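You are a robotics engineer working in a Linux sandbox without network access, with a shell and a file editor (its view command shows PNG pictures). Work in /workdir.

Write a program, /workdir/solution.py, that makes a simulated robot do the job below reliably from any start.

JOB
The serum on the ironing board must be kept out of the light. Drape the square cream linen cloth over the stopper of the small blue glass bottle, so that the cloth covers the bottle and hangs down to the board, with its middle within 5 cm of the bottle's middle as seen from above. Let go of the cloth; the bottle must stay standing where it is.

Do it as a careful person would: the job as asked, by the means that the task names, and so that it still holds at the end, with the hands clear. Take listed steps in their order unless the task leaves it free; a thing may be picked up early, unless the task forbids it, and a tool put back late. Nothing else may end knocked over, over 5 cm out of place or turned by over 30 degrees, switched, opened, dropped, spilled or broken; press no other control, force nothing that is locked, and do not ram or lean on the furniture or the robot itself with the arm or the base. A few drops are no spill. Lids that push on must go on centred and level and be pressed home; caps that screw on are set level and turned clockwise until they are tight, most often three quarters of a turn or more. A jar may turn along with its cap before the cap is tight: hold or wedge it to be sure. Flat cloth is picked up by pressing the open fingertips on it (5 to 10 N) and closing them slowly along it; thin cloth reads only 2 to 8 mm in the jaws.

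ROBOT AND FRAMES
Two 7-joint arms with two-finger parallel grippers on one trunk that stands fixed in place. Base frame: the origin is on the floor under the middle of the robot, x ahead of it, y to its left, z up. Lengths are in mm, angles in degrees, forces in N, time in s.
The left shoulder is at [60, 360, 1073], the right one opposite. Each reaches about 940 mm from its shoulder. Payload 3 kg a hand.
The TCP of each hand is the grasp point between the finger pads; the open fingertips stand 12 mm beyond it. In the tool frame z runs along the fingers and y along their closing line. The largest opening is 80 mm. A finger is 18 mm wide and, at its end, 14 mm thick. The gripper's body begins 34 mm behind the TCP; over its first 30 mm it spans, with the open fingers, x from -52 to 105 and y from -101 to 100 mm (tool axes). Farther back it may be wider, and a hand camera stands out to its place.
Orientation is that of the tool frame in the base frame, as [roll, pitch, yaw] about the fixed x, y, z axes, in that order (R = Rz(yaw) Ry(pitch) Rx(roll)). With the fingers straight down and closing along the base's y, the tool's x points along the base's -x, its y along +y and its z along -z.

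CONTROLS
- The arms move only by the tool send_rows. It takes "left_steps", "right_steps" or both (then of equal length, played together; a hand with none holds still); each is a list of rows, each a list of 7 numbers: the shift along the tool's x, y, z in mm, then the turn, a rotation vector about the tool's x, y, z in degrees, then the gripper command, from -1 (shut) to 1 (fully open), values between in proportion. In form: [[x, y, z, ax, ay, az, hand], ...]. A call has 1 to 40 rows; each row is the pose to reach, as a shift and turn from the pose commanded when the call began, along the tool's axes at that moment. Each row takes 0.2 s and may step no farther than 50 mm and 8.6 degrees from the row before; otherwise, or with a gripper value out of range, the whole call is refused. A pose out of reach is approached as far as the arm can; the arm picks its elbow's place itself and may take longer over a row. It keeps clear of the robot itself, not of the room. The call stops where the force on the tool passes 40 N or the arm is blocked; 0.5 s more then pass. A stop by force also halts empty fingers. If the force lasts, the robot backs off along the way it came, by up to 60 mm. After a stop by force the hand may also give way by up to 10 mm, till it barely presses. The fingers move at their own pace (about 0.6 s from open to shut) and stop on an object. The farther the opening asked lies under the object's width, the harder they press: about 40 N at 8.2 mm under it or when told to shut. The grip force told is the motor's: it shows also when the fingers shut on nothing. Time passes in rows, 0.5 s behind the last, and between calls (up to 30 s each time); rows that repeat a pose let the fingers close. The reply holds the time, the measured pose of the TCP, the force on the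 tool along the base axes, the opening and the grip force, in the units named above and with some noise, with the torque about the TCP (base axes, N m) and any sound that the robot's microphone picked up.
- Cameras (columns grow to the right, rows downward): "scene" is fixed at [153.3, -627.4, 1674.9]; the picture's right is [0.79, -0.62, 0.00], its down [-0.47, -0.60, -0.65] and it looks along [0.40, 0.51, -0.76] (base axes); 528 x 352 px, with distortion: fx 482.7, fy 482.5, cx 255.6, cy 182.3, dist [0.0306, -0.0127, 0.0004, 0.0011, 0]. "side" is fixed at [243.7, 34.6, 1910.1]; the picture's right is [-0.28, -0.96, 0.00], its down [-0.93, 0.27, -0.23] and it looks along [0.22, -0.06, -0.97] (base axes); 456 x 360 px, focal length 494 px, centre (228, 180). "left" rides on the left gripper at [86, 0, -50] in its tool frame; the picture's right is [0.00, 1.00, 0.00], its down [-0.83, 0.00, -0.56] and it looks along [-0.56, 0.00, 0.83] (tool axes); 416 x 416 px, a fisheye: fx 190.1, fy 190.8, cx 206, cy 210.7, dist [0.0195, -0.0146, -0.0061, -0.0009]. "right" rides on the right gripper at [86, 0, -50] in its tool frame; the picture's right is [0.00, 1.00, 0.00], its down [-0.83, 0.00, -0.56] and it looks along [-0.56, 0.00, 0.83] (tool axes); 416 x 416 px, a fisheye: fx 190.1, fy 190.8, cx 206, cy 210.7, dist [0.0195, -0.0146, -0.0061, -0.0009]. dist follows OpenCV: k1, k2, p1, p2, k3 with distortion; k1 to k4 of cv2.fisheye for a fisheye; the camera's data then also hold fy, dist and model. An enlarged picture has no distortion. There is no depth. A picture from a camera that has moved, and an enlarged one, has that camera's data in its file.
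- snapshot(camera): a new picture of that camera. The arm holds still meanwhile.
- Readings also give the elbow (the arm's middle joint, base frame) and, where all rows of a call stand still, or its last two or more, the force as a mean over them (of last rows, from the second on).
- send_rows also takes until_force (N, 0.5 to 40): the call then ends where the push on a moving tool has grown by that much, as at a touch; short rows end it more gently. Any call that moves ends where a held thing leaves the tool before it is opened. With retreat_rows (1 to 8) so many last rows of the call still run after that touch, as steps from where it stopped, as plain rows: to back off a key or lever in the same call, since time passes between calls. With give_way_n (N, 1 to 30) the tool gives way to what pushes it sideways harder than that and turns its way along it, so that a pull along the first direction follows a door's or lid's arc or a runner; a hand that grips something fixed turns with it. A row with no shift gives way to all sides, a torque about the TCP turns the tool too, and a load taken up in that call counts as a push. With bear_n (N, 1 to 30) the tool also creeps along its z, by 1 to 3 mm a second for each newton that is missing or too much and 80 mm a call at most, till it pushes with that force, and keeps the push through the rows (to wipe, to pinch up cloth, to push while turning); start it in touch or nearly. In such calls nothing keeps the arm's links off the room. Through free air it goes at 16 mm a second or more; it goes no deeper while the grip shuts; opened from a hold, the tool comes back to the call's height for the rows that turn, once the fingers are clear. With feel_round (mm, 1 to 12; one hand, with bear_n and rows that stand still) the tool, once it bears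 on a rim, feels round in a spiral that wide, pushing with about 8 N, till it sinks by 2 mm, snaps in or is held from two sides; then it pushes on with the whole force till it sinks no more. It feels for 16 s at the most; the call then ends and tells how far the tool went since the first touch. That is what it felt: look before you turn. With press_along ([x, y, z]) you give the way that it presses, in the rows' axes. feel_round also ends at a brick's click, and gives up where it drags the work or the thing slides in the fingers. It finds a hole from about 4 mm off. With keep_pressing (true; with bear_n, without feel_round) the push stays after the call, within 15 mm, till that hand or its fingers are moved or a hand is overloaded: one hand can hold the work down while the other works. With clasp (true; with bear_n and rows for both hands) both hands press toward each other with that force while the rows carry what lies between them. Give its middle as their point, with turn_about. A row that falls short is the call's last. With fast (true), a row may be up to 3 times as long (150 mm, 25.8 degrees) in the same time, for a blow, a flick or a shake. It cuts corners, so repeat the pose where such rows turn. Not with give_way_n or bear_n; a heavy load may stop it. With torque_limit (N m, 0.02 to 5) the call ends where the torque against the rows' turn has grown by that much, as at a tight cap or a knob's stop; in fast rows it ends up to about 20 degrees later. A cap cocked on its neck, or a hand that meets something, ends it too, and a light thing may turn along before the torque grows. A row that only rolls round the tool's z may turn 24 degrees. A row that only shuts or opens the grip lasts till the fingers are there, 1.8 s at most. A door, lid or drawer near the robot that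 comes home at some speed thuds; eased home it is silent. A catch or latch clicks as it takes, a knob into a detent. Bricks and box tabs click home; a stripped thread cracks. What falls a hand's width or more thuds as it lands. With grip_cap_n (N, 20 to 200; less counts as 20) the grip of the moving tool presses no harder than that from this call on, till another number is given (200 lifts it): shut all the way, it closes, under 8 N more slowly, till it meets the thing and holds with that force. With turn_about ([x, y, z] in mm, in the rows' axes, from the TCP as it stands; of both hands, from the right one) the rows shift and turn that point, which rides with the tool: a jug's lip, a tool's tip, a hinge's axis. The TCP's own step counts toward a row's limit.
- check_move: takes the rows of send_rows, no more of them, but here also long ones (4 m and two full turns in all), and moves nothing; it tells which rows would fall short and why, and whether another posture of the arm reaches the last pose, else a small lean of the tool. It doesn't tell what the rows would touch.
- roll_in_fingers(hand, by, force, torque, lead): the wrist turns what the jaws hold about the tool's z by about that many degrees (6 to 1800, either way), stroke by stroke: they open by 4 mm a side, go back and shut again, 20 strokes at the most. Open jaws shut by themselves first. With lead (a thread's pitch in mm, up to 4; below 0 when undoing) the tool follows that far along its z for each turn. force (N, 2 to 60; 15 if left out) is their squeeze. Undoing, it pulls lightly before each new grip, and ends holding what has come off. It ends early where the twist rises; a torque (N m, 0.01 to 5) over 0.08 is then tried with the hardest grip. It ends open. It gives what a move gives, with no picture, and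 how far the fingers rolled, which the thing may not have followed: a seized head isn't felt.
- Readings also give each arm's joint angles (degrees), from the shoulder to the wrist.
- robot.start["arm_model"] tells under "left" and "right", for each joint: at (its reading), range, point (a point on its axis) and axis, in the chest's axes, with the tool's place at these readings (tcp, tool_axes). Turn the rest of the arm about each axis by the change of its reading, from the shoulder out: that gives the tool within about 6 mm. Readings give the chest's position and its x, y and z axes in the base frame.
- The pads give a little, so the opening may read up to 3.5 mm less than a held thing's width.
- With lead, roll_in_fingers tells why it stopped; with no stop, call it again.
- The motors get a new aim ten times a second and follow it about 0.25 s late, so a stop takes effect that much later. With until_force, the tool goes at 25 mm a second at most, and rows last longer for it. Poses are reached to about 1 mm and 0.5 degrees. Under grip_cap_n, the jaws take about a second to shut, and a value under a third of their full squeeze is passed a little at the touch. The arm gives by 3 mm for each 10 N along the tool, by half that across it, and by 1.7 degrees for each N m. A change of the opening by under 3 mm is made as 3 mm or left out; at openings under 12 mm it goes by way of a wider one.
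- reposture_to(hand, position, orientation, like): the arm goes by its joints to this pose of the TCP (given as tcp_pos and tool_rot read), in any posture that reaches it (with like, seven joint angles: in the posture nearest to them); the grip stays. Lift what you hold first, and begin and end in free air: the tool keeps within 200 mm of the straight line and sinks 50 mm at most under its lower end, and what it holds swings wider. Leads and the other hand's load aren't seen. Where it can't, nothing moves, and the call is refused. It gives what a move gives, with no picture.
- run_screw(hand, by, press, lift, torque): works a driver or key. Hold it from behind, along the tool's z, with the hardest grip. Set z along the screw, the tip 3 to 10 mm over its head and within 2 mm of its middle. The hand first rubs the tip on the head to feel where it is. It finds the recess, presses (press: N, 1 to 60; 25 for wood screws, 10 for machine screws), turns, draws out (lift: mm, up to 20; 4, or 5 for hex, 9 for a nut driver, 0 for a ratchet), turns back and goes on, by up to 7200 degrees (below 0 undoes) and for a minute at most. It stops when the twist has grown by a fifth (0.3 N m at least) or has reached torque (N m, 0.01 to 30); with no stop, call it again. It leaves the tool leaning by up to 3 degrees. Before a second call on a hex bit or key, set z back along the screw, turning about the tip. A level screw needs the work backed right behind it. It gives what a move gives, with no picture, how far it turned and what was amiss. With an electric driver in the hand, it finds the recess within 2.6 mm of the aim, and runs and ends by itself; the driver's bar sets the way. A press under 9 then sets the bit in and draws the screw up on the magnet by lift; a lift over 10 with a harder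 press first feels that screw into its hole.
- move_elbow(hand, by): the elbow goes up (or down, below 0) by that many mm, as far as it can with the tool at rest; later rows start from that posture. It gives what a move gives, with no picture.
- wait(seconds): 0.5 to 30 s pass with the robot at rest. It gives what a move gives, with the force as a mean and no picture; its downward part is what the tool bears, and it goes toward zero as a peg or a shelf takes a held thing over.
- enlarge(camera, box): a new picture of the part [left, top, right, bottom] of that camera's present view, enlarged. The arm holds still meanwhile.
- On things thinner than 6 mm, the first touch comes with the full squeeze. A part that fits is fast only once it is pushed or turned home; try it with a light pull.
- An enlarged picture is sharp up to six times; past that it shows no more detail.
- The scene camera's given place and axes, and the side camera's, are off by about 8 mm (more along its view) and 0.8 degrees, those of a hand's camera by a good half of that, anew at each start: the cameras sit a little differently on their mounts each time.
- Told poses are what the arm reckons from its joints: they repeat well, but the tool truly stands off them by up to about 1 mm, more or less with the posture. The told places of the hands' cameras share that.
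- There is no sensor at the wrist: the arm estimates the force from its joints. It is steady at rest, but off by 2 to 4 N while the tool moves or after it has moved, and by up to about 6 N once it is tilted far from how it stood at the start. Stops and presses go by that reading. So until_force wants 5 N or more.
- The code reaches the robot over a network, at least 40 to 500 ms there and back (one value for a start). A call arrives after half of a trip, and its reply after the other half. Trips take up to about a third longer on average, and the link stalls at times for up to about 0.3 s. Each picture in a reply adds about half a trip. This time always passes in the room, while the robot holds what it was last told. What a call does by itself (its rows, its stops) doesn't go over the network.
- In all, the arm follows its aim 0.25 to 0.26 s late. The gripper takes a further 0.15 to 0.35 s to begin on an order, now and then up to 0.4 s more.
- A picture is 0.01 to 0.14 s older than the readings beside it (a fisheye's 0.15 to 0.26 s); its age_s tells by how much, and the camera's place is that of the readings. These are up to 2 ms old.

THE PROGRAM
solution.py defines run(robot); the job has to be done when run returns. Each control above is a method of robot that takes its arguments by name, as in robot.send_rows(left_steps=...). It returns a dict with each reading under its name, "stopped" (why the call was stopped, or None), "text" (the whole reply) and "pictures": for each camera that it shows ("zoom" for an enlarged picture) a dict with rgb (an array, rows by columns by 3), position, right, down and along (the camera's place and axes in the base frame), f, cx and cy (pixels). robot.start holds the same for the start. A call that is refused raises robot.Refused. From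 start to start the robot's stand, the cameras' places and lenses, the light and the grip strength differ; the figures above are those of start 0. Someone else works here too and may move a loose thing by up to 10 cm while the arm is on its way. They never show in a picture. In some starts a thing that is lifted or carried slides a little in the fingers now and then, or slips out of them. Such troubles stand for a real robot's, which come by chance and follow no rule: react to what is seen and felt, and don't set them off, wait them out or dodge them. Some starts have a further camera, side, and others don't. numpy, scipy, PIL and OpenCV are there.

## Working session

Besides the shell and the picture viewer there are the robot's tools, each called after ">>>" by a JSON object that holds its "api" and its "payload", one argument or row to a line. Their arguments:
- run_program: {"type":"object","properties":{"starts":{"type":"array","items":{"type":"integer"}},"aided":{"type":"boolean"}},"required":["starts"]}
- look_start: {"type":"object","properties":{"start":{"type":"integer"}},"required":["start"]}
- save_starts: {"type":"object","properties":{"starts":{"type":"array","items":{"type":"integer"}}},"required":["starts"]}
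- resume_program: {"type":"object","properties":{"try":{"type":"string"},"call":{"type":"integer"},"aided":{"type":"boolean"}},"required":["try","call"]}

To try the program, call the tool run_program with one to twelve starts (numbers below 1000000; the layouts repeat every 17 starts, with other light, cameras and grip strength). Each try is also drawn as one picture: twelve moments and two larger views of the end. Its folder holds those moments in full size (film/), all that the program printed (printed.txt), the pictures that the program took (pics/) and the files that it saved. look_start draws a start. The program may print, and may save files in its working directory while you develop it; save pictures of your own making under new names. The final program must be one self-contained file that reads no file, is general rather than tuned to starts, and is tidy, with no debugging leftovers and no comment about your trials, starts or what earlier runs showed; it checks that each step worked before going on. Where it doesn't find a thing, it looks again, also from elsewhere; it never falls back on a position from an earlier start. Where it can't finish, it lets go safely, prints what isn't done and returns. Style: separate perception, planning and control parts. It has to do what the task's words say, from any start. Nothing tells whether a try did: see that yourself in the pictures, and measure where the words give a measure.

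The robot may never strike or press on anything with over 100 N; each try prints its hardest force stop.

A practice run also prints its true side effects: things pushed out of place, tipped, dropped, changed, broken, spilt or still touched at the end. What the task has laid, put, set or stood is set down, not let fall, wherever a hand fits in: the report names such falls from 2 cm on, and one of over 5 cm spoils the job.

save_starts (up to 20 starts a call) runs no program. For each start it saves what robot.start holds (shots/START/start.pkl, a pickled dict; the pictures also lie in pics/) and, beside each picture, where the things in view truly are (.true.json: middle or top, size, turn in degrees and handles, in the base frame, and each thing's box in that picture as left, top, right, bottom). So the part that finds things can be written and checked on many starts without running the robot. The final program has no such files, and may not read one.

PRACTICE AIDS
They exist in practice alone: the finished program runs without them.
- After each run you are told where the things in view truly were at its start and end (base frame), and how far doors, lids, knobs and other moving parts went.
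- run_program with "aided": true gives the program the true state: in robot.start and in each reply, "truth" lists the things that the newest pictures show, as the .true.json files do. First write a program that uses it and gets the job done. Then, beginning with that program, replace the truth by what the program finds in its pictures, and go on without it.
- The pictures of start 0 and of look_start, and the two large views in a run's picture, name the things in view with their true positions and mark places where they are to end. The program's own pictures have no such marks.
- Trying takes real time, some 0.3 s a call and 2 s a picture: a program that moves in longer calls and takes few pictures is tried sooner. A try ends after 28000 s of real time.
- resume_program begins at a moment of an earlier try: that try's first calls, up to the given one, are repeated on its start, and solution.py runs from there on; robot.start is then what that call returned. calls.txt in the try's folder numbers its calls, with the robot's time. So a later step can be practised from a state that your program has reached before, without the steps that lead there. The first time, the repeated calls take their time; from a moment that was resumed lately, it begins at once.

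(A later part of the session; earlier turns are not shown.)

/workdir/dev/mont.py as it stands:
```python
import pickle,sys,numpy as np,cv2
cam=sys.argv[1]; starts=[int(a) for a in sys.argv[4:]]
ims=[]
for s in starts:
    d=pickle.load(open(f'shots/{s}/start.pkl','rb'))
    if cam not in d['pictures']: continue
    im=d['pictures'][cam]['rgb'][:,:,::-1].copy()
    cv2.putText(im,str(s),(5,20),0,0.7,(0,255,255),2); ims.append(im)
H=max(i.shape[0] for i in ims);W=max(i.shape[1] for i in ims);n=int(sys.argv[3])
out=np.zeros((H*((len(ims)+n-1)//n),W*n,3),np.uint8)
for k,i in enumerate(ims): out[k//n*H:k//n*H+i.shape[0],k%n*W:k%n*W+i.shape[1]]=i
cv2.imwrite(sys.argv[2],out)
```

View /workdir/dev/m1.png

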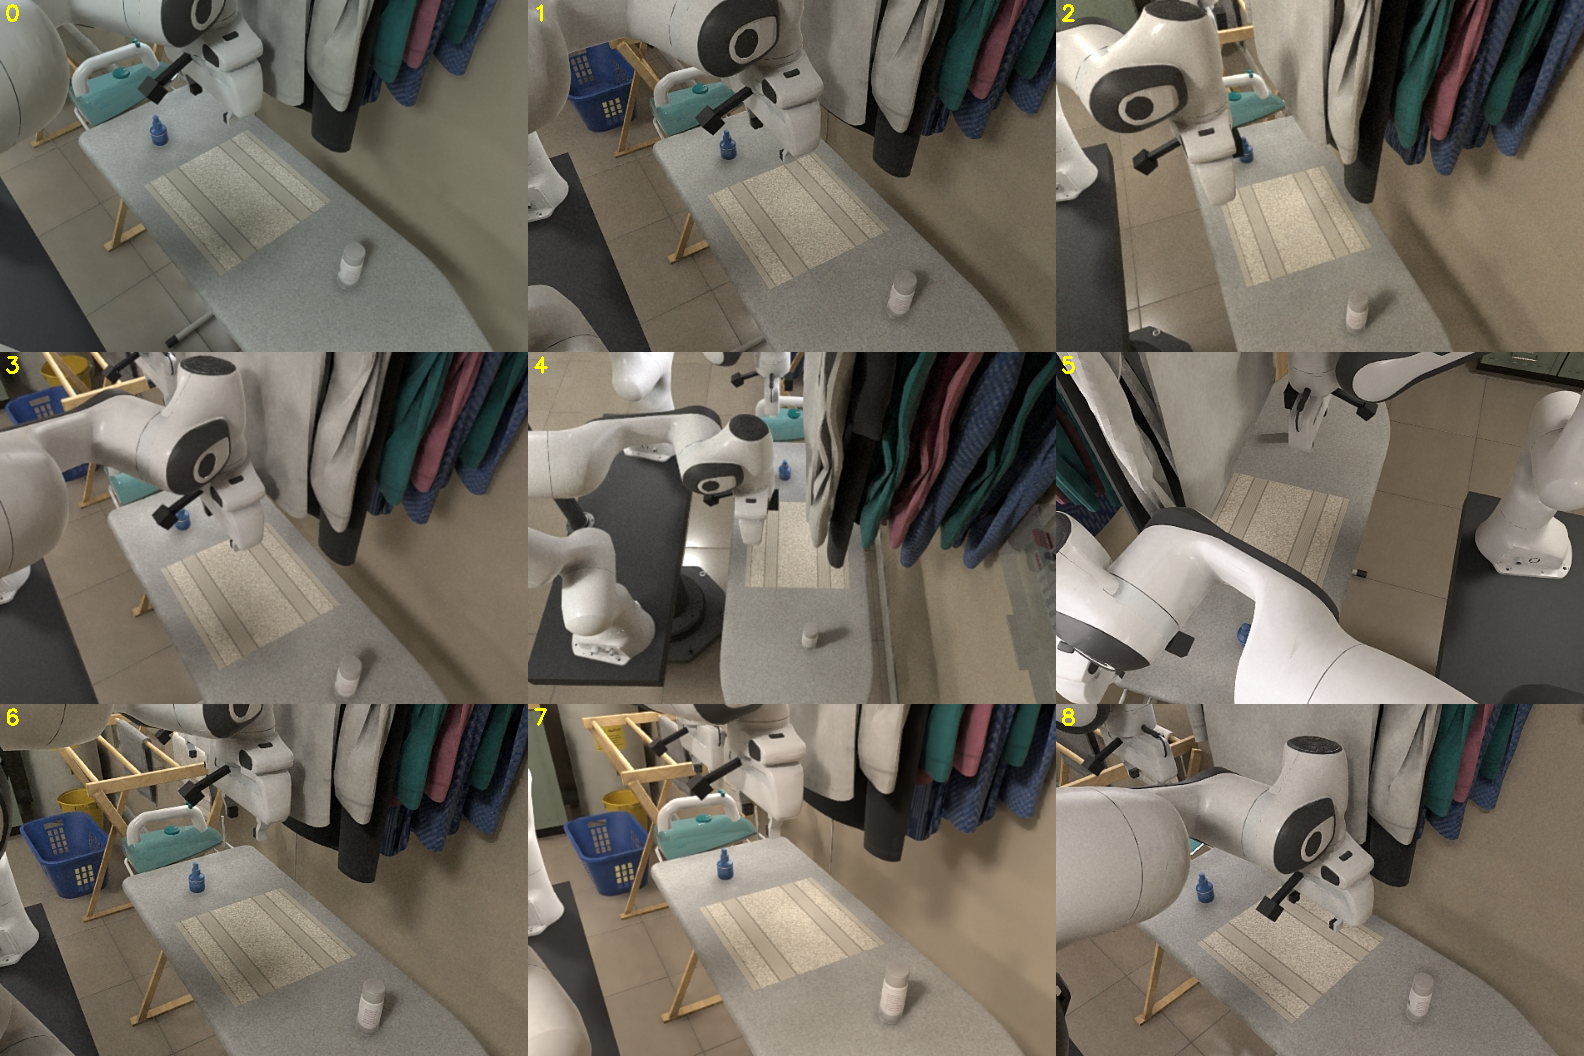

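View /workdir/dev/m2.png

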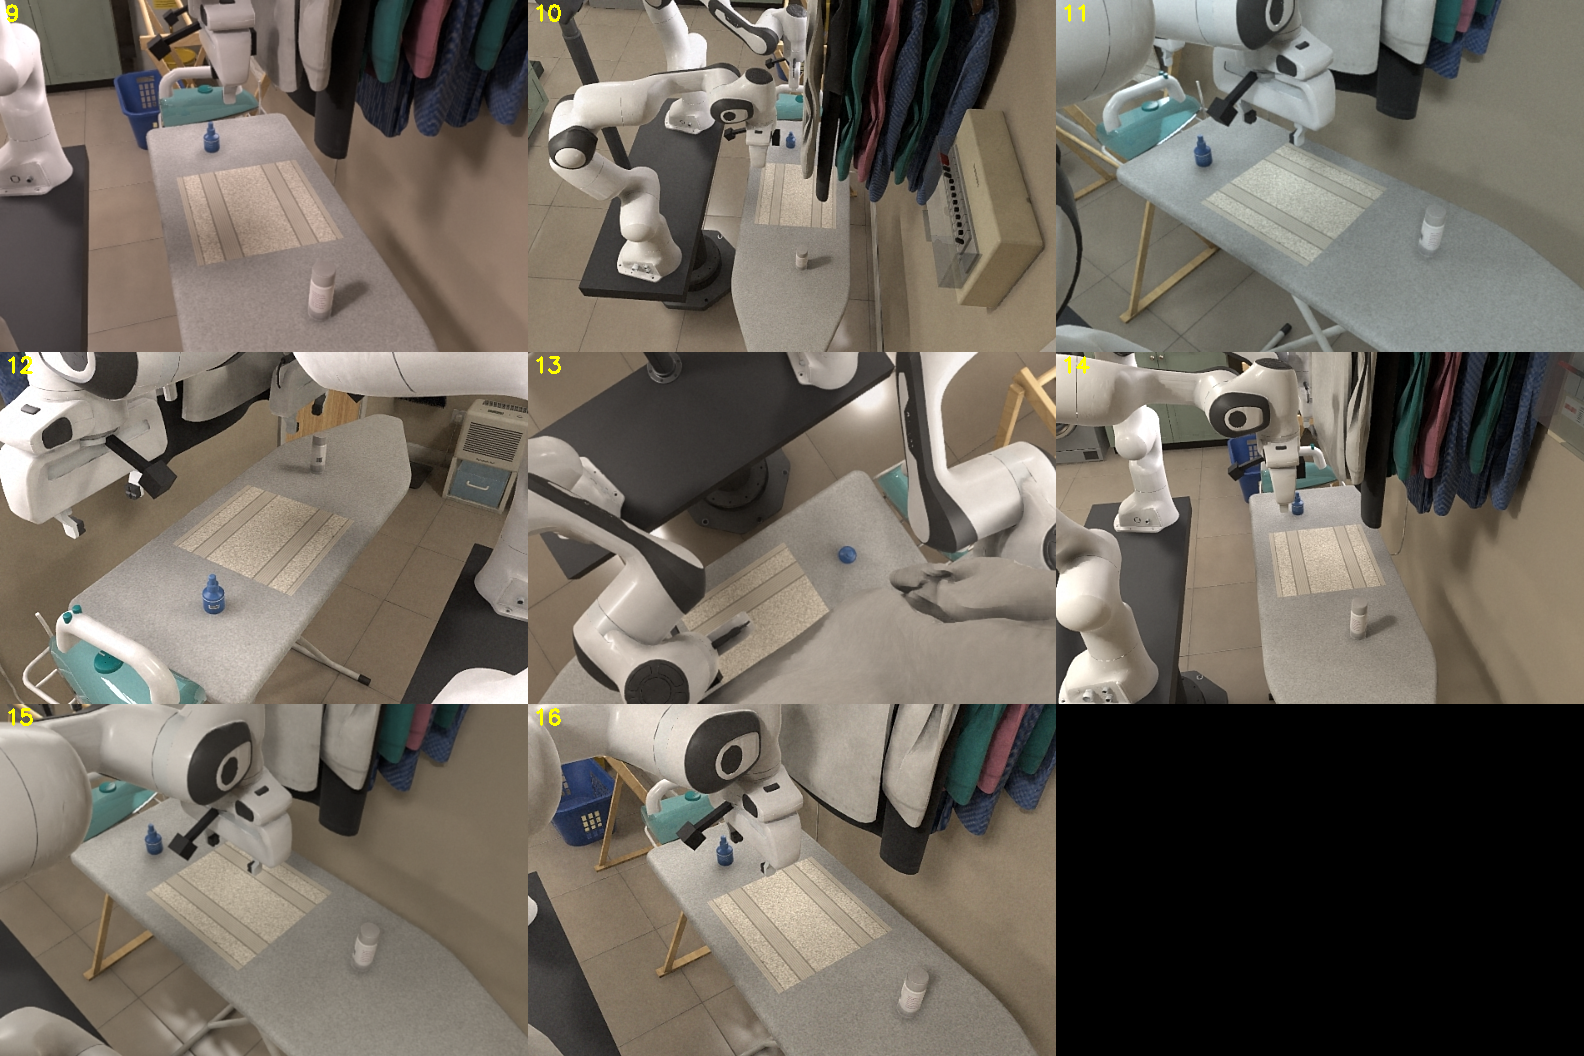

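```bash
cd /workdir; python3 dev/mont.py right dev/m1.png 4 0 1 2 3 4 5 8 13;python3 dev/mont.py left dev/m2.png 4 0 1 2 3 4 5 8 13; python3 dev/mont.py side dev/m3.png 4 0 1 2 3 4 5 6 7 8 9 10 11
```

```text
(no output)
```

View /workdir/dev/m1.png

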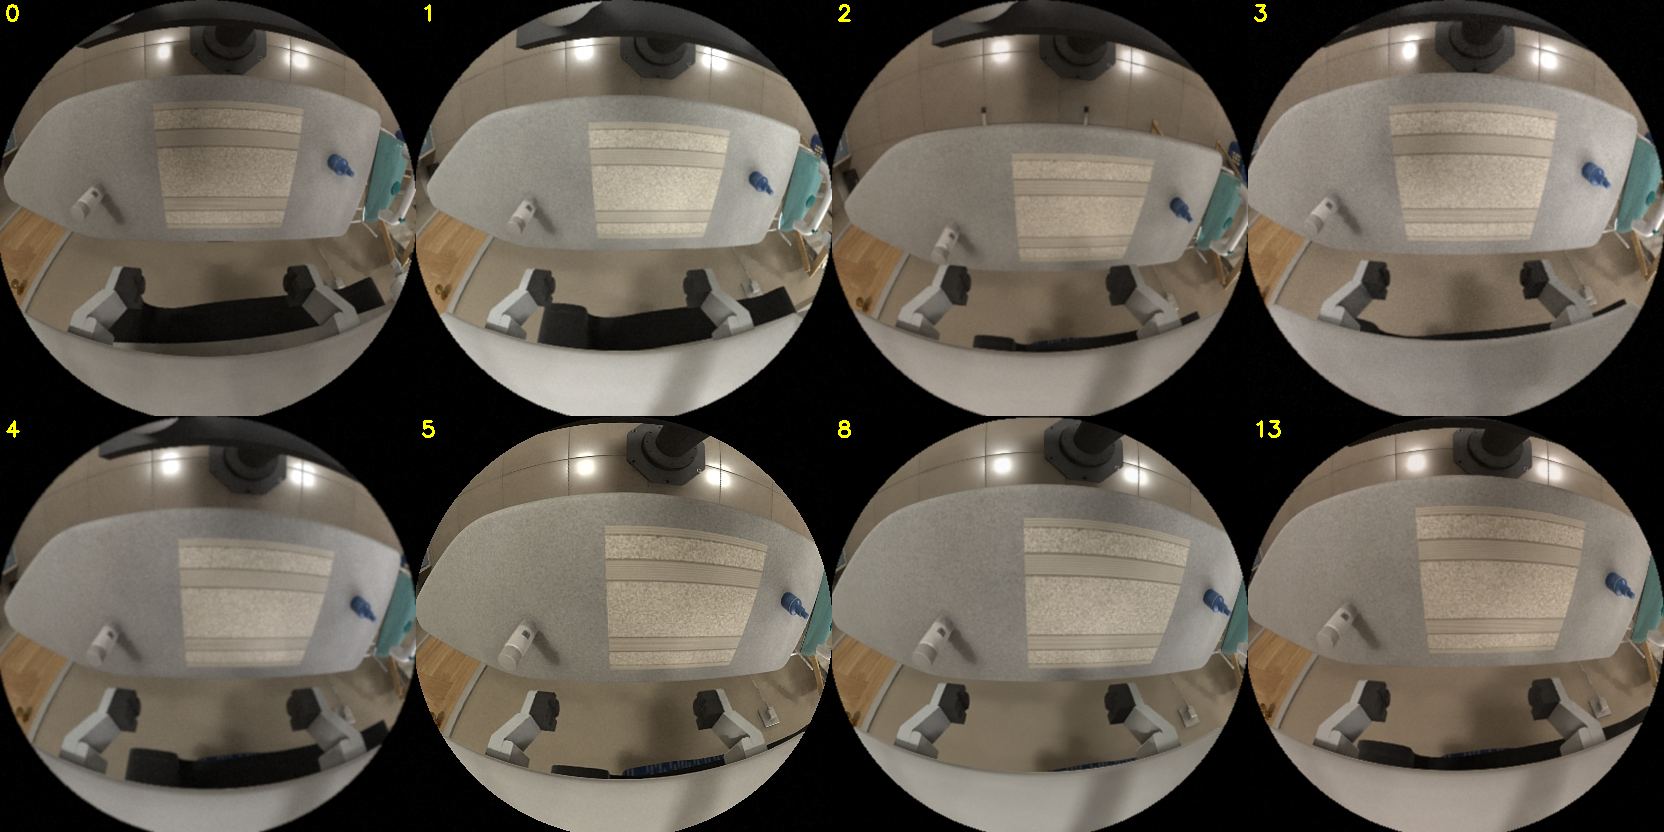

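View /workdir/dev/m2.png

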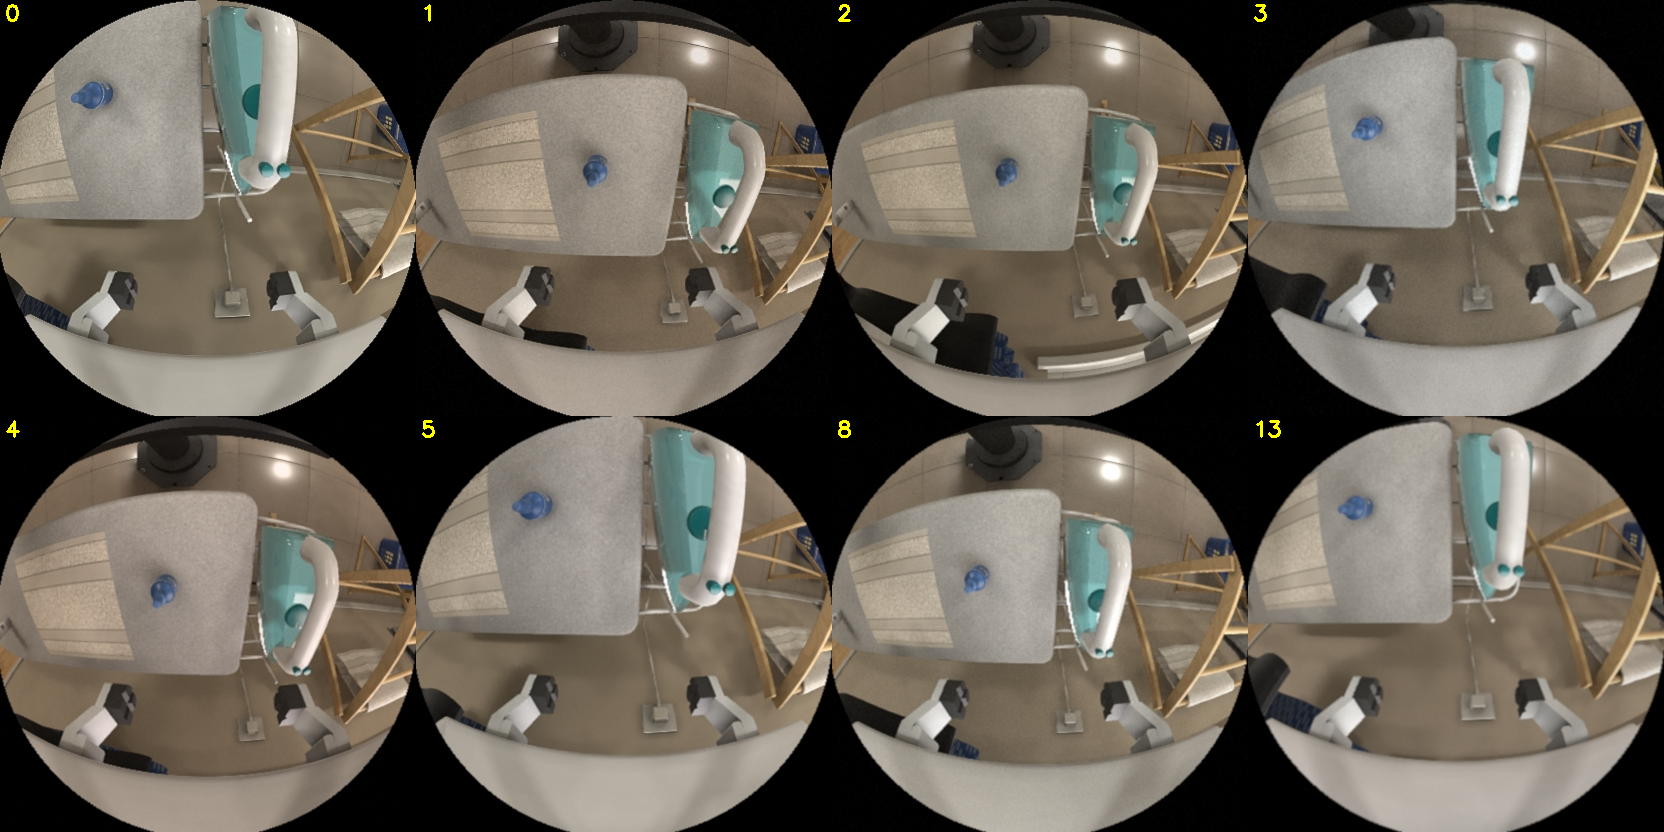

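View /workdir/dev/m3.png

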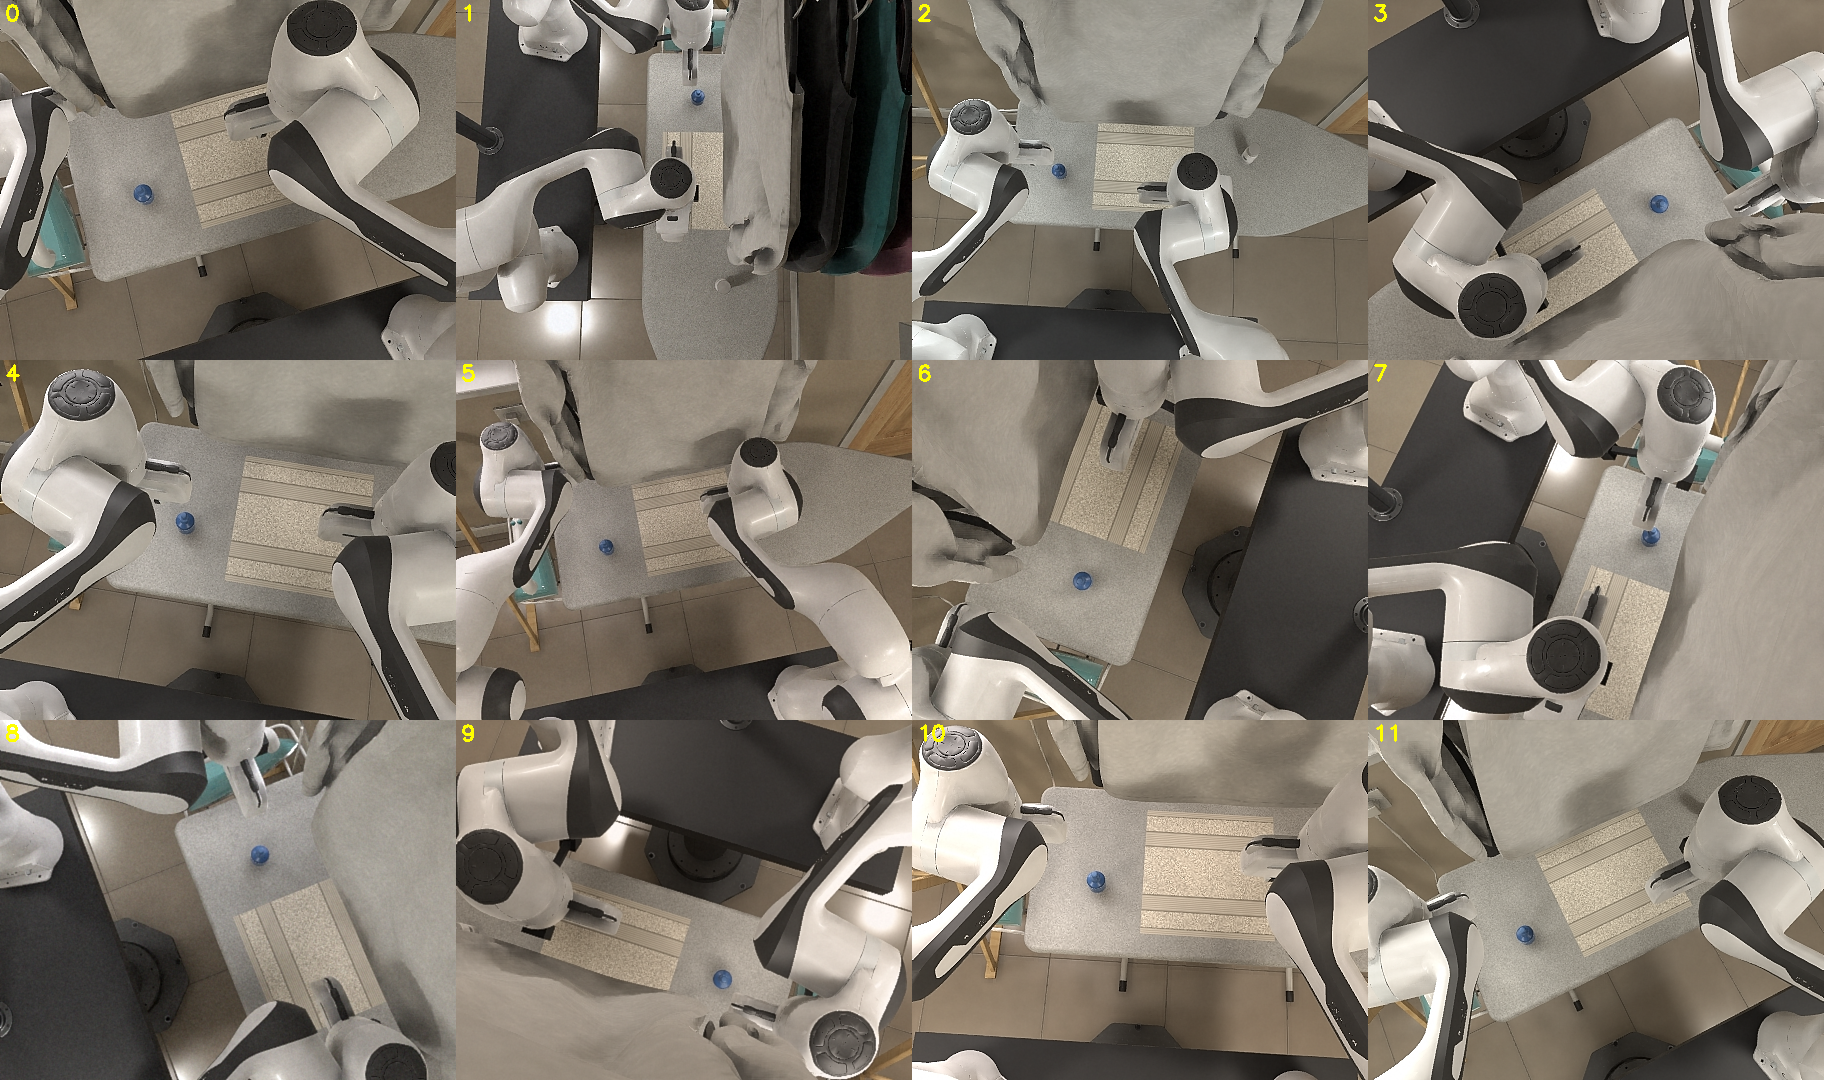

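```bash
cd /workdir; cat > dev/lib0.py <<'E'
import numpy as np, time, json
from scipy.spatial.transform import Rotation as Rot, Slerp
HANDS=('left','right')
def rot_of(rpy): return Rot.from_euler('xyz',rpy,degrees=True)
def tool(yaw=0,lean=0,side=0):
    """fingers down; yaw about vertical; lean: fingers point forward; side: fingers point left"""
    return Rot.from_euler('x',side,degrees=True)*Rot.from_euler('y',-lean,degrees=True)*Rot.from_euler('z',yaw,degrees=True)*rot_of([180,0,180])
class Bot:
    def __init__(s,robot):
        s.r=robot; s.last=robot.start
        s.grip={h:(1.0 if s.last[h+'_grip_width']>70 else -1.0) for h in HANDS}
    def pos(s,h): return np.array(s.last[h+'_tcp_pos'],float)
    def rot(s,h): return rot_of(s.last[h+'_tool_rot'])
    def show(s,tag=''):
        l=s.last
        print(tag,'t',l['time'],'stop',l['stopped'])
        for h in HANDS: print('   ',h,l[h+'_tcp_pos'],l[h+'_tool_rot'],'F',l[h+'_ft_force'],'w',l[h+'_grip_width'],l[h+'_gripper_force'],'q',l[h+'_joint angles'])
    def truth(s,rep=None):
        rep=rep or s.last
        t=rep.get('truth')
        if t is None: return {}
        if isinstance(t,dict): t=t.get('things',t)
        return {x['name']:x for x in t}
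    def send(s,paths,**kw):
        """paths: hand -> list of (pos,rot,grip)"""
        n=len(next(iter(paths.values())))
        for i in range(0,n,40):
            a={}
            for h,p in paths.items():
                P,R=s.pos(h),s.rot(h)
                a[h+'_steps']=[[*R.inv().apply(q-P),*(R.inv()*r).as_rotvec(degrees=True),g] for q,r,g in p[i:i+40]]
                a[h+'_steps']=[[float(v) for v in r] for r in a[h+'_steps']]
                s.grip[h]=a[h+'_steps'][-1][6]
            s.last=s.r.send_rows(**a,**kw)
            if s.last['stopped']: break
        return s.last
    def move(s,step=30,turn=7,**kw):
        tg={h:kw.pop(h) for h in HANDS if h in kw}
        n=1
        for h,t in tg.items():
            n=max(n,int(np.ceil(np.linalg.norm(np.array(t[0])-s.pos(h))/step)),int(np.ceil(np.degrees((s.rot(h).inv()*t[1]).magnitude())/turn)))
        paths={}
        for h,t in tg.items():
            P,R=s.pos(h),s.rot(h); d=(R.inv()*t[1]).as_rotvec(); g=t[2] if len(t)>2 else s.grip[h]
            paths[h]=[(P+(np.array(t[0])-P)*k/n,R*Rot.from_rotvec(d*k/n),g) for k in range(1,n+1)]
        return s.send(paths,**kw)
    def snap(s,cam):
        r=s.r.snapshot(camera=cam); return r
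E
cat dev/lib0.py > solution.py; cat >> solution.py <<'E'
def run(robot):
    b=Bot(robot); T=b.truth(); t0=time.time()
    c=np.array(T['linen guest cloth']['centre']); bo=np.array(T['serum bottle']['centre'])
    R=tool(0,15)
    b.move(right=([c[0]-70,c[1],1050],R),left=([bo[0]-60,bo[1]+150,1150],tool(0,0,-25))); b.show('a')
    print(b.last['text']); print(list(b.last['pictures']))
    b.move(right=([c[0]-5,c[1],c[2]+25],R)); b.show('b')
    b.move(right=([c[0],c[1],c[2]],R),step=4,until_force=6); b.show('touch'); print(b.last['text'])
    n=12
    b.last=robot.send_rows(right_steps=[[0,0,0,0,0,0,1]]*3+[[0,0,0,0,0,0,1-2*k/n] for k in range(1,n+1)]+[[0,0,0,0,0,0,-1]]*3,bear_n=7); b.grip['right']=-1; b.show('pinch'); print(b.last['text'])
    print(b.truth(b.snap('scene')).get('linen guest cloth'))
    b.move(right=(b.pos('right')+[-10,0,60],R),step=10); b.show('lift')
    print(b.truth(b.snap('scene')).get('linen guest cloth'))
    b.move(right=([bo[0]-10,c[1],1170],R),step=20); b.show('lift')
    print(b.truth(b.snap('scene')).get('linen guest cloth')); b.snap('left'); b.snap('right')
    b.move(left=([bo[0]-60,bo[1]+250,1200],tool(0,0,-25))); b.show('away')
    b.move(right=([bo[0]-10,bo[1],1170],R),step=20); b.show('over')
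    print(b.truth(b.snap('scene')).get('linen guest cloth')); b.snap('left'); b.snap('right')
    b.move(right=([bo[0],bo[1],1050],R),step=10); b.show('over')
    print(b.truth(b.snap('scene')).get('linen guest cloth')); b.snap('left'); b.snap('right')
    b.move(right=([bo[0],bo[1],985],R),step=10); b.show('over')
    print(b.truth(b.snap('scene')).get('linen guest cloth')); b.snap('left'); b.snap('right')
    b.move(right=([bo[0],bo[1],985],R,1),step=10); b.show('over')
    b.move(right=([bo[0]-60,bo[1],1100],R,1),step=20); b.show('over')
    print(b.truth(b.snap('scene')).get('linen guest cloth')); b.snap('left'); b.snap('right')
    print('real',time.time()-t0)
E
```

```text
(no output)
```

>>> {"api": "run_program", "payload": {
  "starts": [0],
  "aided": true
}}

```text
start 0: the program ran to its end; ended at 35 s after 29 calls; force stops 0; side effects: none; picture: runs/002_start0/film.png
truly, at the start (base frame, mm): linen guest cloth middle [530.0, -88.0, 880.0], its own corners [[670.0, -227.0, 880.0], [670.0, 52.0, 880.0], [390.0, 53.0, 880.0], [390.0, -227.0, 880.0]], 100% lying open; ironing board top top [530.0, -87.0, 879.0], turned -90.0 degrees; iron heat dial middle [515.0, 359.0, 939.0], turned to 0.0 degrees (shut 0.0, open 270.0); iron middle [530.0, 359.0, 936.0], turned -180.0 degrees; serum cap middle [490.0, 150.0, 938.0], turned 90.0 degrees; serum bottle middle [490.0, 150.0, 901.0], turned 90.0 degrees; deodorant cap middle [560.0, -380.0, 969.0], turned 90.0 degrees; deodorant stick middle [560.0, -380.0, 919.0], turned 90.0 degrees; iron plug middle [938.0, 359.0, 920.0], turned -90.0 degrees; ironing board middle [530.0, -200.0, 439.0], turned -90.0 degrees; t-shirt on a hanger middle [623.0, -57.0, 1496.0], turned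 89.0 degrees; blouse on a hanger middle [560.0, -66.0, 1545.0], turned 91.0 degrees; shirt on a hanger middle [771.0, -51.0, 1465.0], turned 88.0 degrees
truly, at the end (base frame, mm): linen guest cloth middle [488.0, 160.0, 920.0], its own corners [[501.0, 173.0, 880.0], [517.0, 191.0, 880.0], [455.0, 171.0, 880.0], [421.0, 126.0, 882.0]], 21% lying open; ironing board top top [530.0, -87.0, 879.0], turned -90.0 degrees; serum cap middle [490.0, 150.0, 938.0], turned 90.0 degrees; serum bottle middle [490.0, 150.0, 901.0], turned 90.0 degrees; iron heat dial middle [515.0, 359.0, 939.0], turned to 0.0 degrees (shut 0.0, open 270.0); iron middle [530.0, 359.0, 936.0], turned -180.0 degrees
truly, parts that move: iron heat dial turns from 0 (shut) to 270 (open) degrees: 0 at the start, 0 to 0 on the way, 0 at the end
.6, -0.3, -2.0] w 1.8 37.7 q [27.4, 13.7, 29.9, 90.7, -20.6, 69.4, 61.8]
{'name': 'linen guest cloth', 'centre': [472.0, 152.0, 1086.0], 'corners': [[361.0, 161.0, 1099.0], [489.0, 88.0, 1082.0], [559.0, 143.0, 1045.0], [381.0, 196.0, 1093.0]], 'top_z': 1158.0, 'own_corners': [[494.0, 141.0, 991.0], [506.0, 192.0, 999.0], [448.0, 166.0, 1005.0], [411.0, 142.0, 1010.0]], 'lies_open': 0.18}
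over t 27.5 stop None
    left [429.5, 399.8, 1200.1] [-154.9, 0.0, 180.0] F [0.9, -0.1, -0.5] w 80.1 0.0 q [-1.6, -31.5, -13.4, 131.0, 17.5, 85.8, -15.0]
    right [490.2, 149.5, 1049.6] [179.9, 14.6, 179.7] F [-1.7, 0.8, 0.6] w 1.8 37.7 q [27.8, 19.1, 27.4, 101.1, -24.9, 55.4, 66.7]
{'name': 'linen guest cloth', 'centre': [483.0, 153.0, 964.0], 'corners': [[378.0, 149.0, 962.0], [552.0, 105.0, 929.0], [542.0, 176.0, 897.0], [383.0, 191.0, 977.0]], 'top_z': 1037.0, 'own_corners': [[510.0, 155.0, 884.0], [516.0, 191.0, 880.0], [456.0, 167.0, 884.0], [421.0, 127.0, 889.0]], 'lies_open': 0.19}
over t 30.2 stop None
    left [429.5, 399.8, 1200.1] [-154.9, 0.0, 180.0] F [1.0, -0.2, -0.5] w 80.1 0.1 q [-1.6, -31.5, -13.4, 131.0, 17.5, 85.8, -15.0]
    right [489.3, 150.3, 985.7] [-179.8, 15.0, -179.7] F [-0.7, 0.4, -1.0] w 1.8 37.7 q [29.2, 23.2, 25.4, 104.6, -29.4, 48.5, 70.4]
{'name': 'linen guest cloth', 'centre': [488.0, 159.0, 920.0], 'corners': [[385.0, 156.0, 893.0], [377.0, 140.0, 896.0], [564.0, 142.0, 881.0], [549.0, 208.0, 887.0]], 'top_z': 976.0, 'own_corners': [[501.0, 173.0, 880.0], [517.0, 191.0, 880.0], [453.0, 171.0, 880.0], [420.0, 126.0, 880.0]], 'lies_open': 0.2}
over t 32.4 stop None
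    left [429.5, 399.8, 1200.0] [-154.9, 0.0, 180.0] F [0.9, -0.2, -0.6] w 80.1 0.0 q [-1.6, -31.5, -13.4, 131.0, 17.5, 85.8, -15.0]
    right [490.2, 149.9, 984.9] [-179.8, 15.0, 179.9] F [-1.0, -0.3, -2.4] w 79.8 0.1 q [29.3, 23.4, 25.2, 104.5, -29.4, 48.6, 70.7]
over t 34.4 stop None
    left [429.7, 399.9, 1200.0] [-154.9, 0.0, 180.0] F [0.8, 0.3, -0.5] w 80.1 0.1 q [-1.6, -31.5, -13.4, 131.0, 17.5, 85.8, -15.0]
    right [430.0, 149.2, 1099.2] [-179.9, 15.1, 179.9] F [-0.7, 0.2, -0.9] w 79.8 0.0 q [29.6, 9.9, 29.3, 105.4, -20.6, 59.5, 67.9]
{'name': 'linen guest cloth', 'centre': [488.0, 160.0, 920.0], 'corners': [[385.0, 163.0, 888.0], [431.0, 114.0, 891.0], [571.0, 144.0, 883.0], [549.0, 208.0, 887.0]], 'top_z': 977.0, 'own_corners': [[501.0, 173.0, 880.0], [517.0, 191.0, 880.0], [455.0, 171.0, 880.0], [421.0, 126.0, 882.0]], 'lies_open': 0.21}
real 155.09099435806274
```

View /workdir/runs/002_start0/film.png

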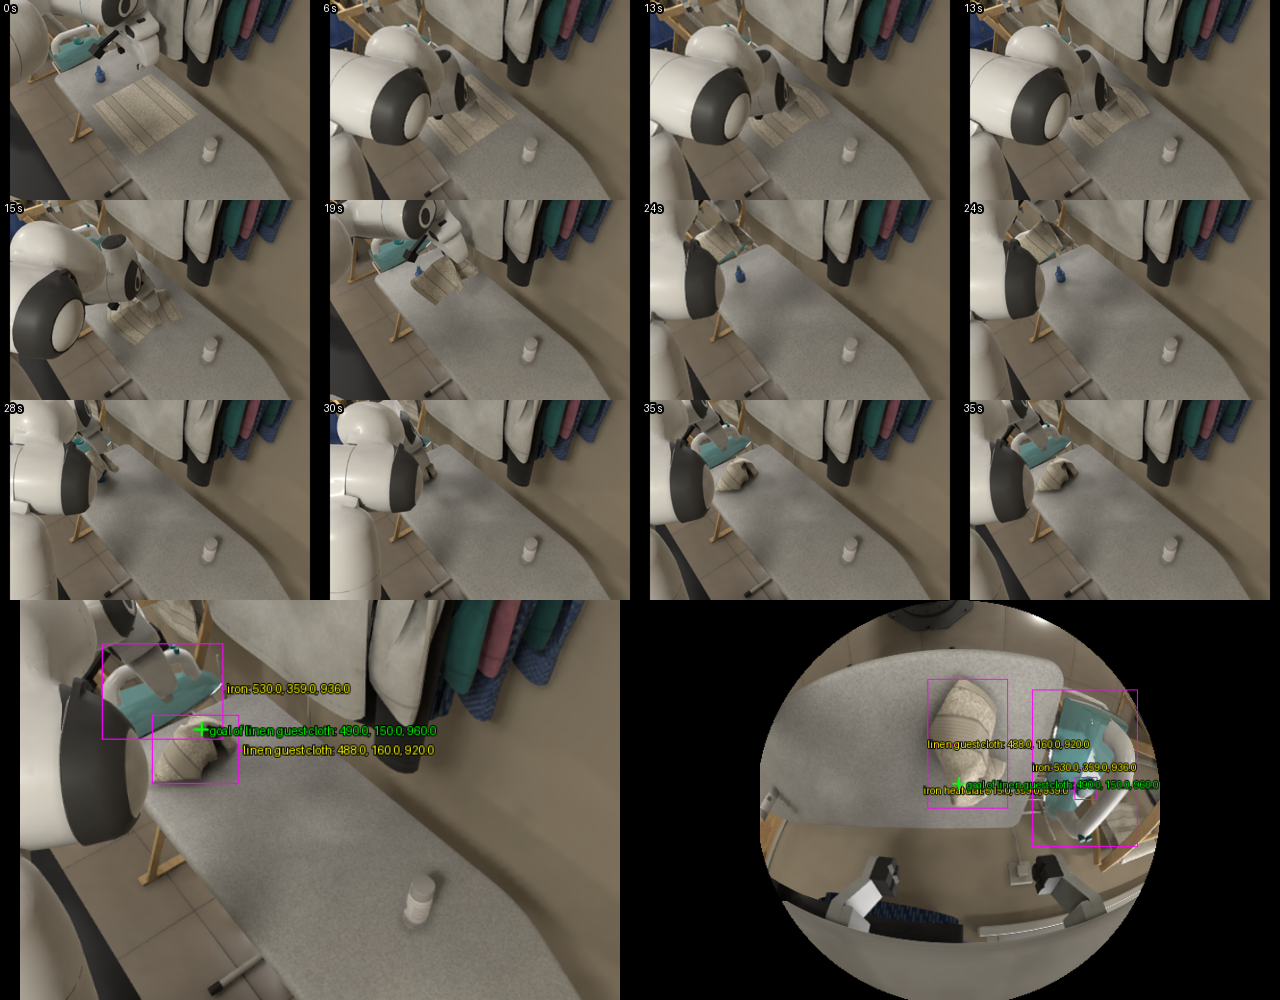

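```bash
cd /workdir; ls runs/002_start0 runs/002_start0/*/; cat runs/002_start0/calls.txt; head -c 6000 runs/002_start0/printed.txt
```

```text
runs/002_start0:
calls.txt
film
film.png
pics
printed.txt
solution.py

runs/002_start0/film/:
00_0s.png
01_6s.png
02_13s.png
03_13s.png
04_15s.png
05_19s.png
06_24s.png
07_24s.png
08_28s.png
09_30s.png
10_35s.png
11_35s.png

runs/002_start0/pics/:
000_left.json
000_left.png
000_right.json
000_right.png
000_scene.json
000_scene.png
000_side.json
000_side.png
007_scene.json
007_scene.png
009_scene.json
009_scene.png
011_scene.json
011_scene.png
012_left.json
012_left.png
013_right.json
013_right.png
017_scene.json
017_scene.png
018_left.json
018_left.png
019_right.json
019_right.png
021_scene.json
021_scene.png
022_left.json
022_left.png
023_right.json
023_right.png
025_scene.json
025_scene.png
026_left.json
026_left.png
027_right.json
027_right.png
030_scene.json
030_scene.png
031_left.json
031_left.png
032_right.json
032_right.png
1 2.3 s send_rows
2 4.3 s send_rows
3 5.9 s send_rows
4 12.8 s send_rows
5 13.0 s snapshot
6 15.1 s send_rows
7 15.2 s snapshot
8 18.4 s send_rows
9 18.5 s snapshot
10 18.7 s snapshot
11 18.9 s snapshot
12 20.5 s send_rows
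13 23.5 s send_rows
14 23.7 s snapshot
15 23.9 s snapshot
16 24.1 s snapshot
17 27.5 s send_rows
18 27.6 s snapshot
19 27.8 s snapshot
20 28.1 s snapshot
21 30.2 s send_rows
22 30.3 s snapshot
23 30.6 s snapshot
24 30.8 s snapshot
25 32.4 s send_rows
26 34.4 s send_rows
27 34.6 s snapshot
28 34.8 s snapshot
29 35.0 s snapshot
a t 2.3 stop None
    left [430.3, 299.5, 1150.0] [-154.9, 0.0, 179.8] F [1.4, -1.0, -1.2] w 80.1 0.0 q [2.6, -33.9, -4.3, 141.6, 23.6, 74.2, -8.1]
    right [459.6, -87.9, 1050.2] [179.8, 15.1, 180.0] F [-0.8, 0.6, -0.2] w 80.1 0.1 q [18.9, -15.7, 17.0, 142.3, -6.3, 40.5, 40.2]
time: 2.3
left_tcp_pos: [430.3, 299.5, 1150.0]
left_tool_rot: [-154.9, 0.0, 179.8]
left_ft_force: [1.4, -1.0, -1.2]
left_torque: [-0.01, -0.07, 0.0]
left_grip_width: 80.1
left_gripper_force: 0.0
left_joint angles: [2.6, -33.9, -4.3, 141.6, 23.6, 74.2, -8.1]
left_elbow: [-48.0, 371.0, 1381.0]
right_tcp_pos: [459.6, -87.9, 1050.2]
right_tool_rot: [179.8, 15.1, 180.0]
right_ft_force: [-0.8, 0.6, -0.2]
right_torque: [0.01, -0.08, 0.05]
right_grip_width: 80.1
right_gripper_force: 0.1
right_joint angles: [18.9, -15.7, 17.0, 142.3, -6.3, 40.5, 40.2]
right_elbow: [43.1, -340.1, 1398.9]
left joints allow a turn about the tool's z of: [270.0, -140.0]
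right joints allow a turn about the tool's z of: [120.0, -260.0]
chest position: [0.1, -0.0, 1072.9]
chest axes: [[1.0, 0.0002, -0.0002], [-0.0002, 1.0, 0.0], [0.0002, 0.0, 1.0]]
[]
b t 4.3 stop None
    left [430.1, 300.1, 1149.8] [-154.9, 0.0, -180.0] F [1.3, -0.9, -0.9] w 80.1 0.0 q [2.5, -34.0, -4.3, 141.6, 23.6, 74.2, -8.0]
    right [524.9, -88.2, 904.5] [180.0, 14.9, -179.9] F [-1.1, -0.6, -1.6] w 80.1 0.1 q [14.8, 10.4, 14.6, 137.3, -27.2, 21.7, 53.3]
touch t 5.9 stop stopped in row 5 (right hand): the force on the tool changed by as much as was asked; the commanded pose now lies on the row's line, as far along as the tool got
    left [429.8, 300.0, 1149.9] [-154.9, 0.0, -180.0] F [1.3, -0.8, -0.7] w 80.1 0.0 q [2.5, -34.0, -4.3, 141.6, 23.6, 74.2, -8.0]
    right [527.7, -88.4, 894.9] [180.0, 14.9, 180.0] F [-1.0, -1.3, -0.7] w 80.1 0.0 q [15.2, 12.0, 13.8, 136.7, -28.9, 20.8, 54.5]
time: 5.9
left_tcp_pos: [429.8, 300.0, 1149.9]
left_tool_rot: [-154.9, 0.0, -180.0]
left_ft_force: [1.3, -0.8, -0.7]
left_torque: [-0.01, -0.07, -0.03]
left_grip_width: 80.1
left_gripper_force: 0.0
left_joint angles: [2.5, -34.0, -4.3, 141.6, 23.6, 74.2, -8.0]
left_elbow: [-48.0, 371.0, 1381.0]
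right_tcp_pos: [527.7, -88.4, 894.9]
right_tool_rot: [180.0, 14.9, 180.0]
right_ft_force: [-1.0, -1.3, -0.7]
right_torque: [0.24, -0.14, 0.09]
right_grip_width: 80.1
right_gripper_force: 0.0
right_joint angles: [15.2, 12.0, 13.8, 136.7, -28.9, 20.8, 54.5]
right_elbow: [193.9, -303.0, 1365.2]
right joints allow a turn about the tool's z of: [70.0, -290.0]
chest position: [-0.0, -0.0, 1072.9]
chest axes: [[1.0, 0.0, 0.0], [0.0, 1.0, 0.0], [0.0, 0.0, 1.0]]
stopped in row 5 (right hand): the force on the tool changed by as much as was asked; the commanded pose now lies on the row's line, as far along as the tool got
pinch t 12.8 stop None
    left [429.6, 300.0, 1150.0] [-154.9, 0.0, -180.0] F [1.2, -0.8, -0.8] w 80.1 0.1 q [2.5, -34.0, -4.3, 141.6, 23.6, 74.2, -8.0]
    right [528.6, -88.0, 894.7] [-180.0, 15.1, -179.9] F [-1.0, -1.2, 5.5] w 1.8 38.3 q [15.5, 12.2, 13.5, 136.6, -29.3, 20.6, 54.8]
time: 12.8
left_tcp_pos: [429.6, 300.0, 1150.0]
left_tool_rot: [-154.9, 0.0, -180.0]
left_ft_force: [1.2, -0.8, -0.8]
left_mean force: [1.32, -0.8, -0.8]
left_torque: [-0.01, -0.08, -0.03]
left_grip_width: 80.1
left_gripper_force: 0.1
left_joint angles: [2.5, -34.0, -4.3, 141.6, 23.6, 74.2, -8.0]
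left_elbow: [-48.0, 371.0, 1381.0]
right_tcp_pos: [528.6, -88.0, 894.7]
right_tool_rot: [-180.0, 15.1, -179.9]
right_ft_force: [-1.0, -1.2, 5.5]
right_mean force: [-1.74, -1.12, 6.76]
right_torque: [0.22, -0.03, 0.02]
right_grip_width: 1.8
right_gripper_force: 38.3
right_joint angles: [15.5, 12.2, 13.5, 136.6, -29.3, 20.6, 54.8]
right_elbow: [195.2, -303.0, 1365.0]
right joints allow a turn about the tool's z of: [70.0, -290.0]
chest position: [-0.2, -0.0, 1072.9]
chest axes: [[1.0, 0.0, 0.0002], [0.0, 1.0, 0.0], [-0.0002, 0.0, 1.0]]
{'name': 'linen guest cloth', 'centre': [530.0, -82.0, 882.0], 'corners': [[401.0, -199.0, 880.0], [646.0, -210.0, 888.0], [610.0, 54.0, 897.0], [452.0, 54.0, 880.0]], 'top_z': 902.0, 'own_corners': [[646.0, -210.0, 888.0], [610.0, 54.0, 897.0], [452.0, 54.0, 880.0], [401.0, -199.0, 880.0]], 'lies_open': 0.76}
lift t 15.1 stop None
    left [430.0, 300.0, 1149.9] [-154.9, 0.0, -180.0] F [0.8, -0.6, -0.7] w 80.1 0.0 q [2.5, -34.0, -4.3, 141.6, 23.6, 74.2, -8.0]
    right [518.4, -88.0, 950.3] [-179.7, 14.9, 179.9] F [-1.0, 0.1, -2.3] w 1.8 38.7 q [14.3, 3.5, 16.8, 138.0, -19.6, 27.4, 47.6]
{'name': 'linen guest cloth', 'centre': [518.0, -85.0, 898.0], 'corners': [[413.0, -193.0, 880.0], [616.0, -205.0, 880.0], [586.0, 41.0, 880.0], [448.0, 34.0, 880.0]], 'top_z': 938.0, 'own_corners': [[616.0, -205.0, 880.0], [586.0, 41.0, 880.0], [448.0, 34.0, 880.0], [413.0, -193.0, 880.0]], 'lies_open': 0.64}
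lift t 18.4 stop None
    left [429.9, 300.0, 1149.9] [-154.9, 0.0, -180.0] F [0.9, -0.6, -0.8] w 80.1 0.0 q [2.5, -34.0, -4.3, 141.6, 23.6, 74.2, -8.0]
    right [479.7, -88.5, 1170.7] [-179.7, 14.9, 179.9] F [0.5, 0.2, -1.1] w 1.8 38.4 q [17.3, -18.9, 16.4, 126.9, -3.7, 59.0, 35.1]
{'name': 'linen guest cloth', 'centre': [472.0, -88.0, 1086.0], 'corners': [[361.0, -83.0, 1098.0], [482.0, -155.0, 1085.0], [578.0, -105.0, 1064.0], [379.0, -45.0, 1093.0]], 'top_z': 1158.0, 'own_corners': [[494.0, -112.0, 991.0], [498.0, -44.0, 999.0], [445.0, -73.0, 1005.0], [408.0, -109.0, 1010.0]], 'lies_open': 0.18}
away t 20.5 stop None
    left [429.8, 400.5, 1200.0] [-154.8, 0.0, -180.0] F [0.6, -0.5, -0.6] w 80.1 0.1 q [-1.6, -31.4, -13.6, 131.0, 17.5, 85.8, -15.2]
    right [479.7, -88.5, 1170.5] [-179.8, 14.9, 179.9] F [0.6, 0.2, -0.7] w 1.8 37.2 q [17.3, -18.9, 16.4, 127.0, -3.7, 58.9, 35.1]
over t 23.5 stop None
    left [429.5, 399.9, 1200.1] [-155.0, 0.0, 180.0] F [0.9, -0.2, 0.0] w 80.1 0.1 q [-1.6, -31.4, -13.5, 131.0, 17.5, 85.7, -15.1]
    right [479.4, 149.9, 1171.5] [179.6, 15.4, -179.8] F [-0.6, -0.3, -2.0] w 1.8 37.7 q [27.4, 13.7, 29.9, 90.7, -20.6, 69.4, 61.8]
{'name': 'linen guest cloth', 'c
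```

```bash
cd /workdir; cat > dev/tile.py <<'E'
import sys,cv2,numpy as np,os
out,n,sc=sys.argv[1],int(sys.argv[2]),float(sys.argv[3]); ims=[]
for f in sys.argv[4:]:
    im=cv2.imread(f)
    im=cv2.resize(im,None,fx=sc,fy=sc,interpolation=cv2.INTER_CUBIC if sc>1 else cv2.INTER_AREA)
    p=f.split('/'); cv2.putText(im,(p[1] if p[0]=='runs' else '')+' '+p[-1][:-4],(3,14),0,0.45,(0,255,255),1); ims.append(im)
H=max(i.shape[0] for i in ims);W=max(i.shape[1] for i in ims)
o=np.zeros((H*((len(ims)+n-1)//n),W*n,3),np.uint8)
for k,i in enumerate(ims): o[k//n*H:k//n*H+i.shape[0],k%n*W:k%n*W+i.shape[1]]=i
cv2.imwrite(out,o)
E
P=runs/002_start0/pics; python3 dev/tile.py dev/m1.png 3 1 $P/007_scene.png $P/011_scene.png $P/012_left.png $P/013_right.png $P/022_left.png $P/026_left.png $P/030_scene.png $P/031_left.png $P/032_right.png
```

```text
(no output)
```

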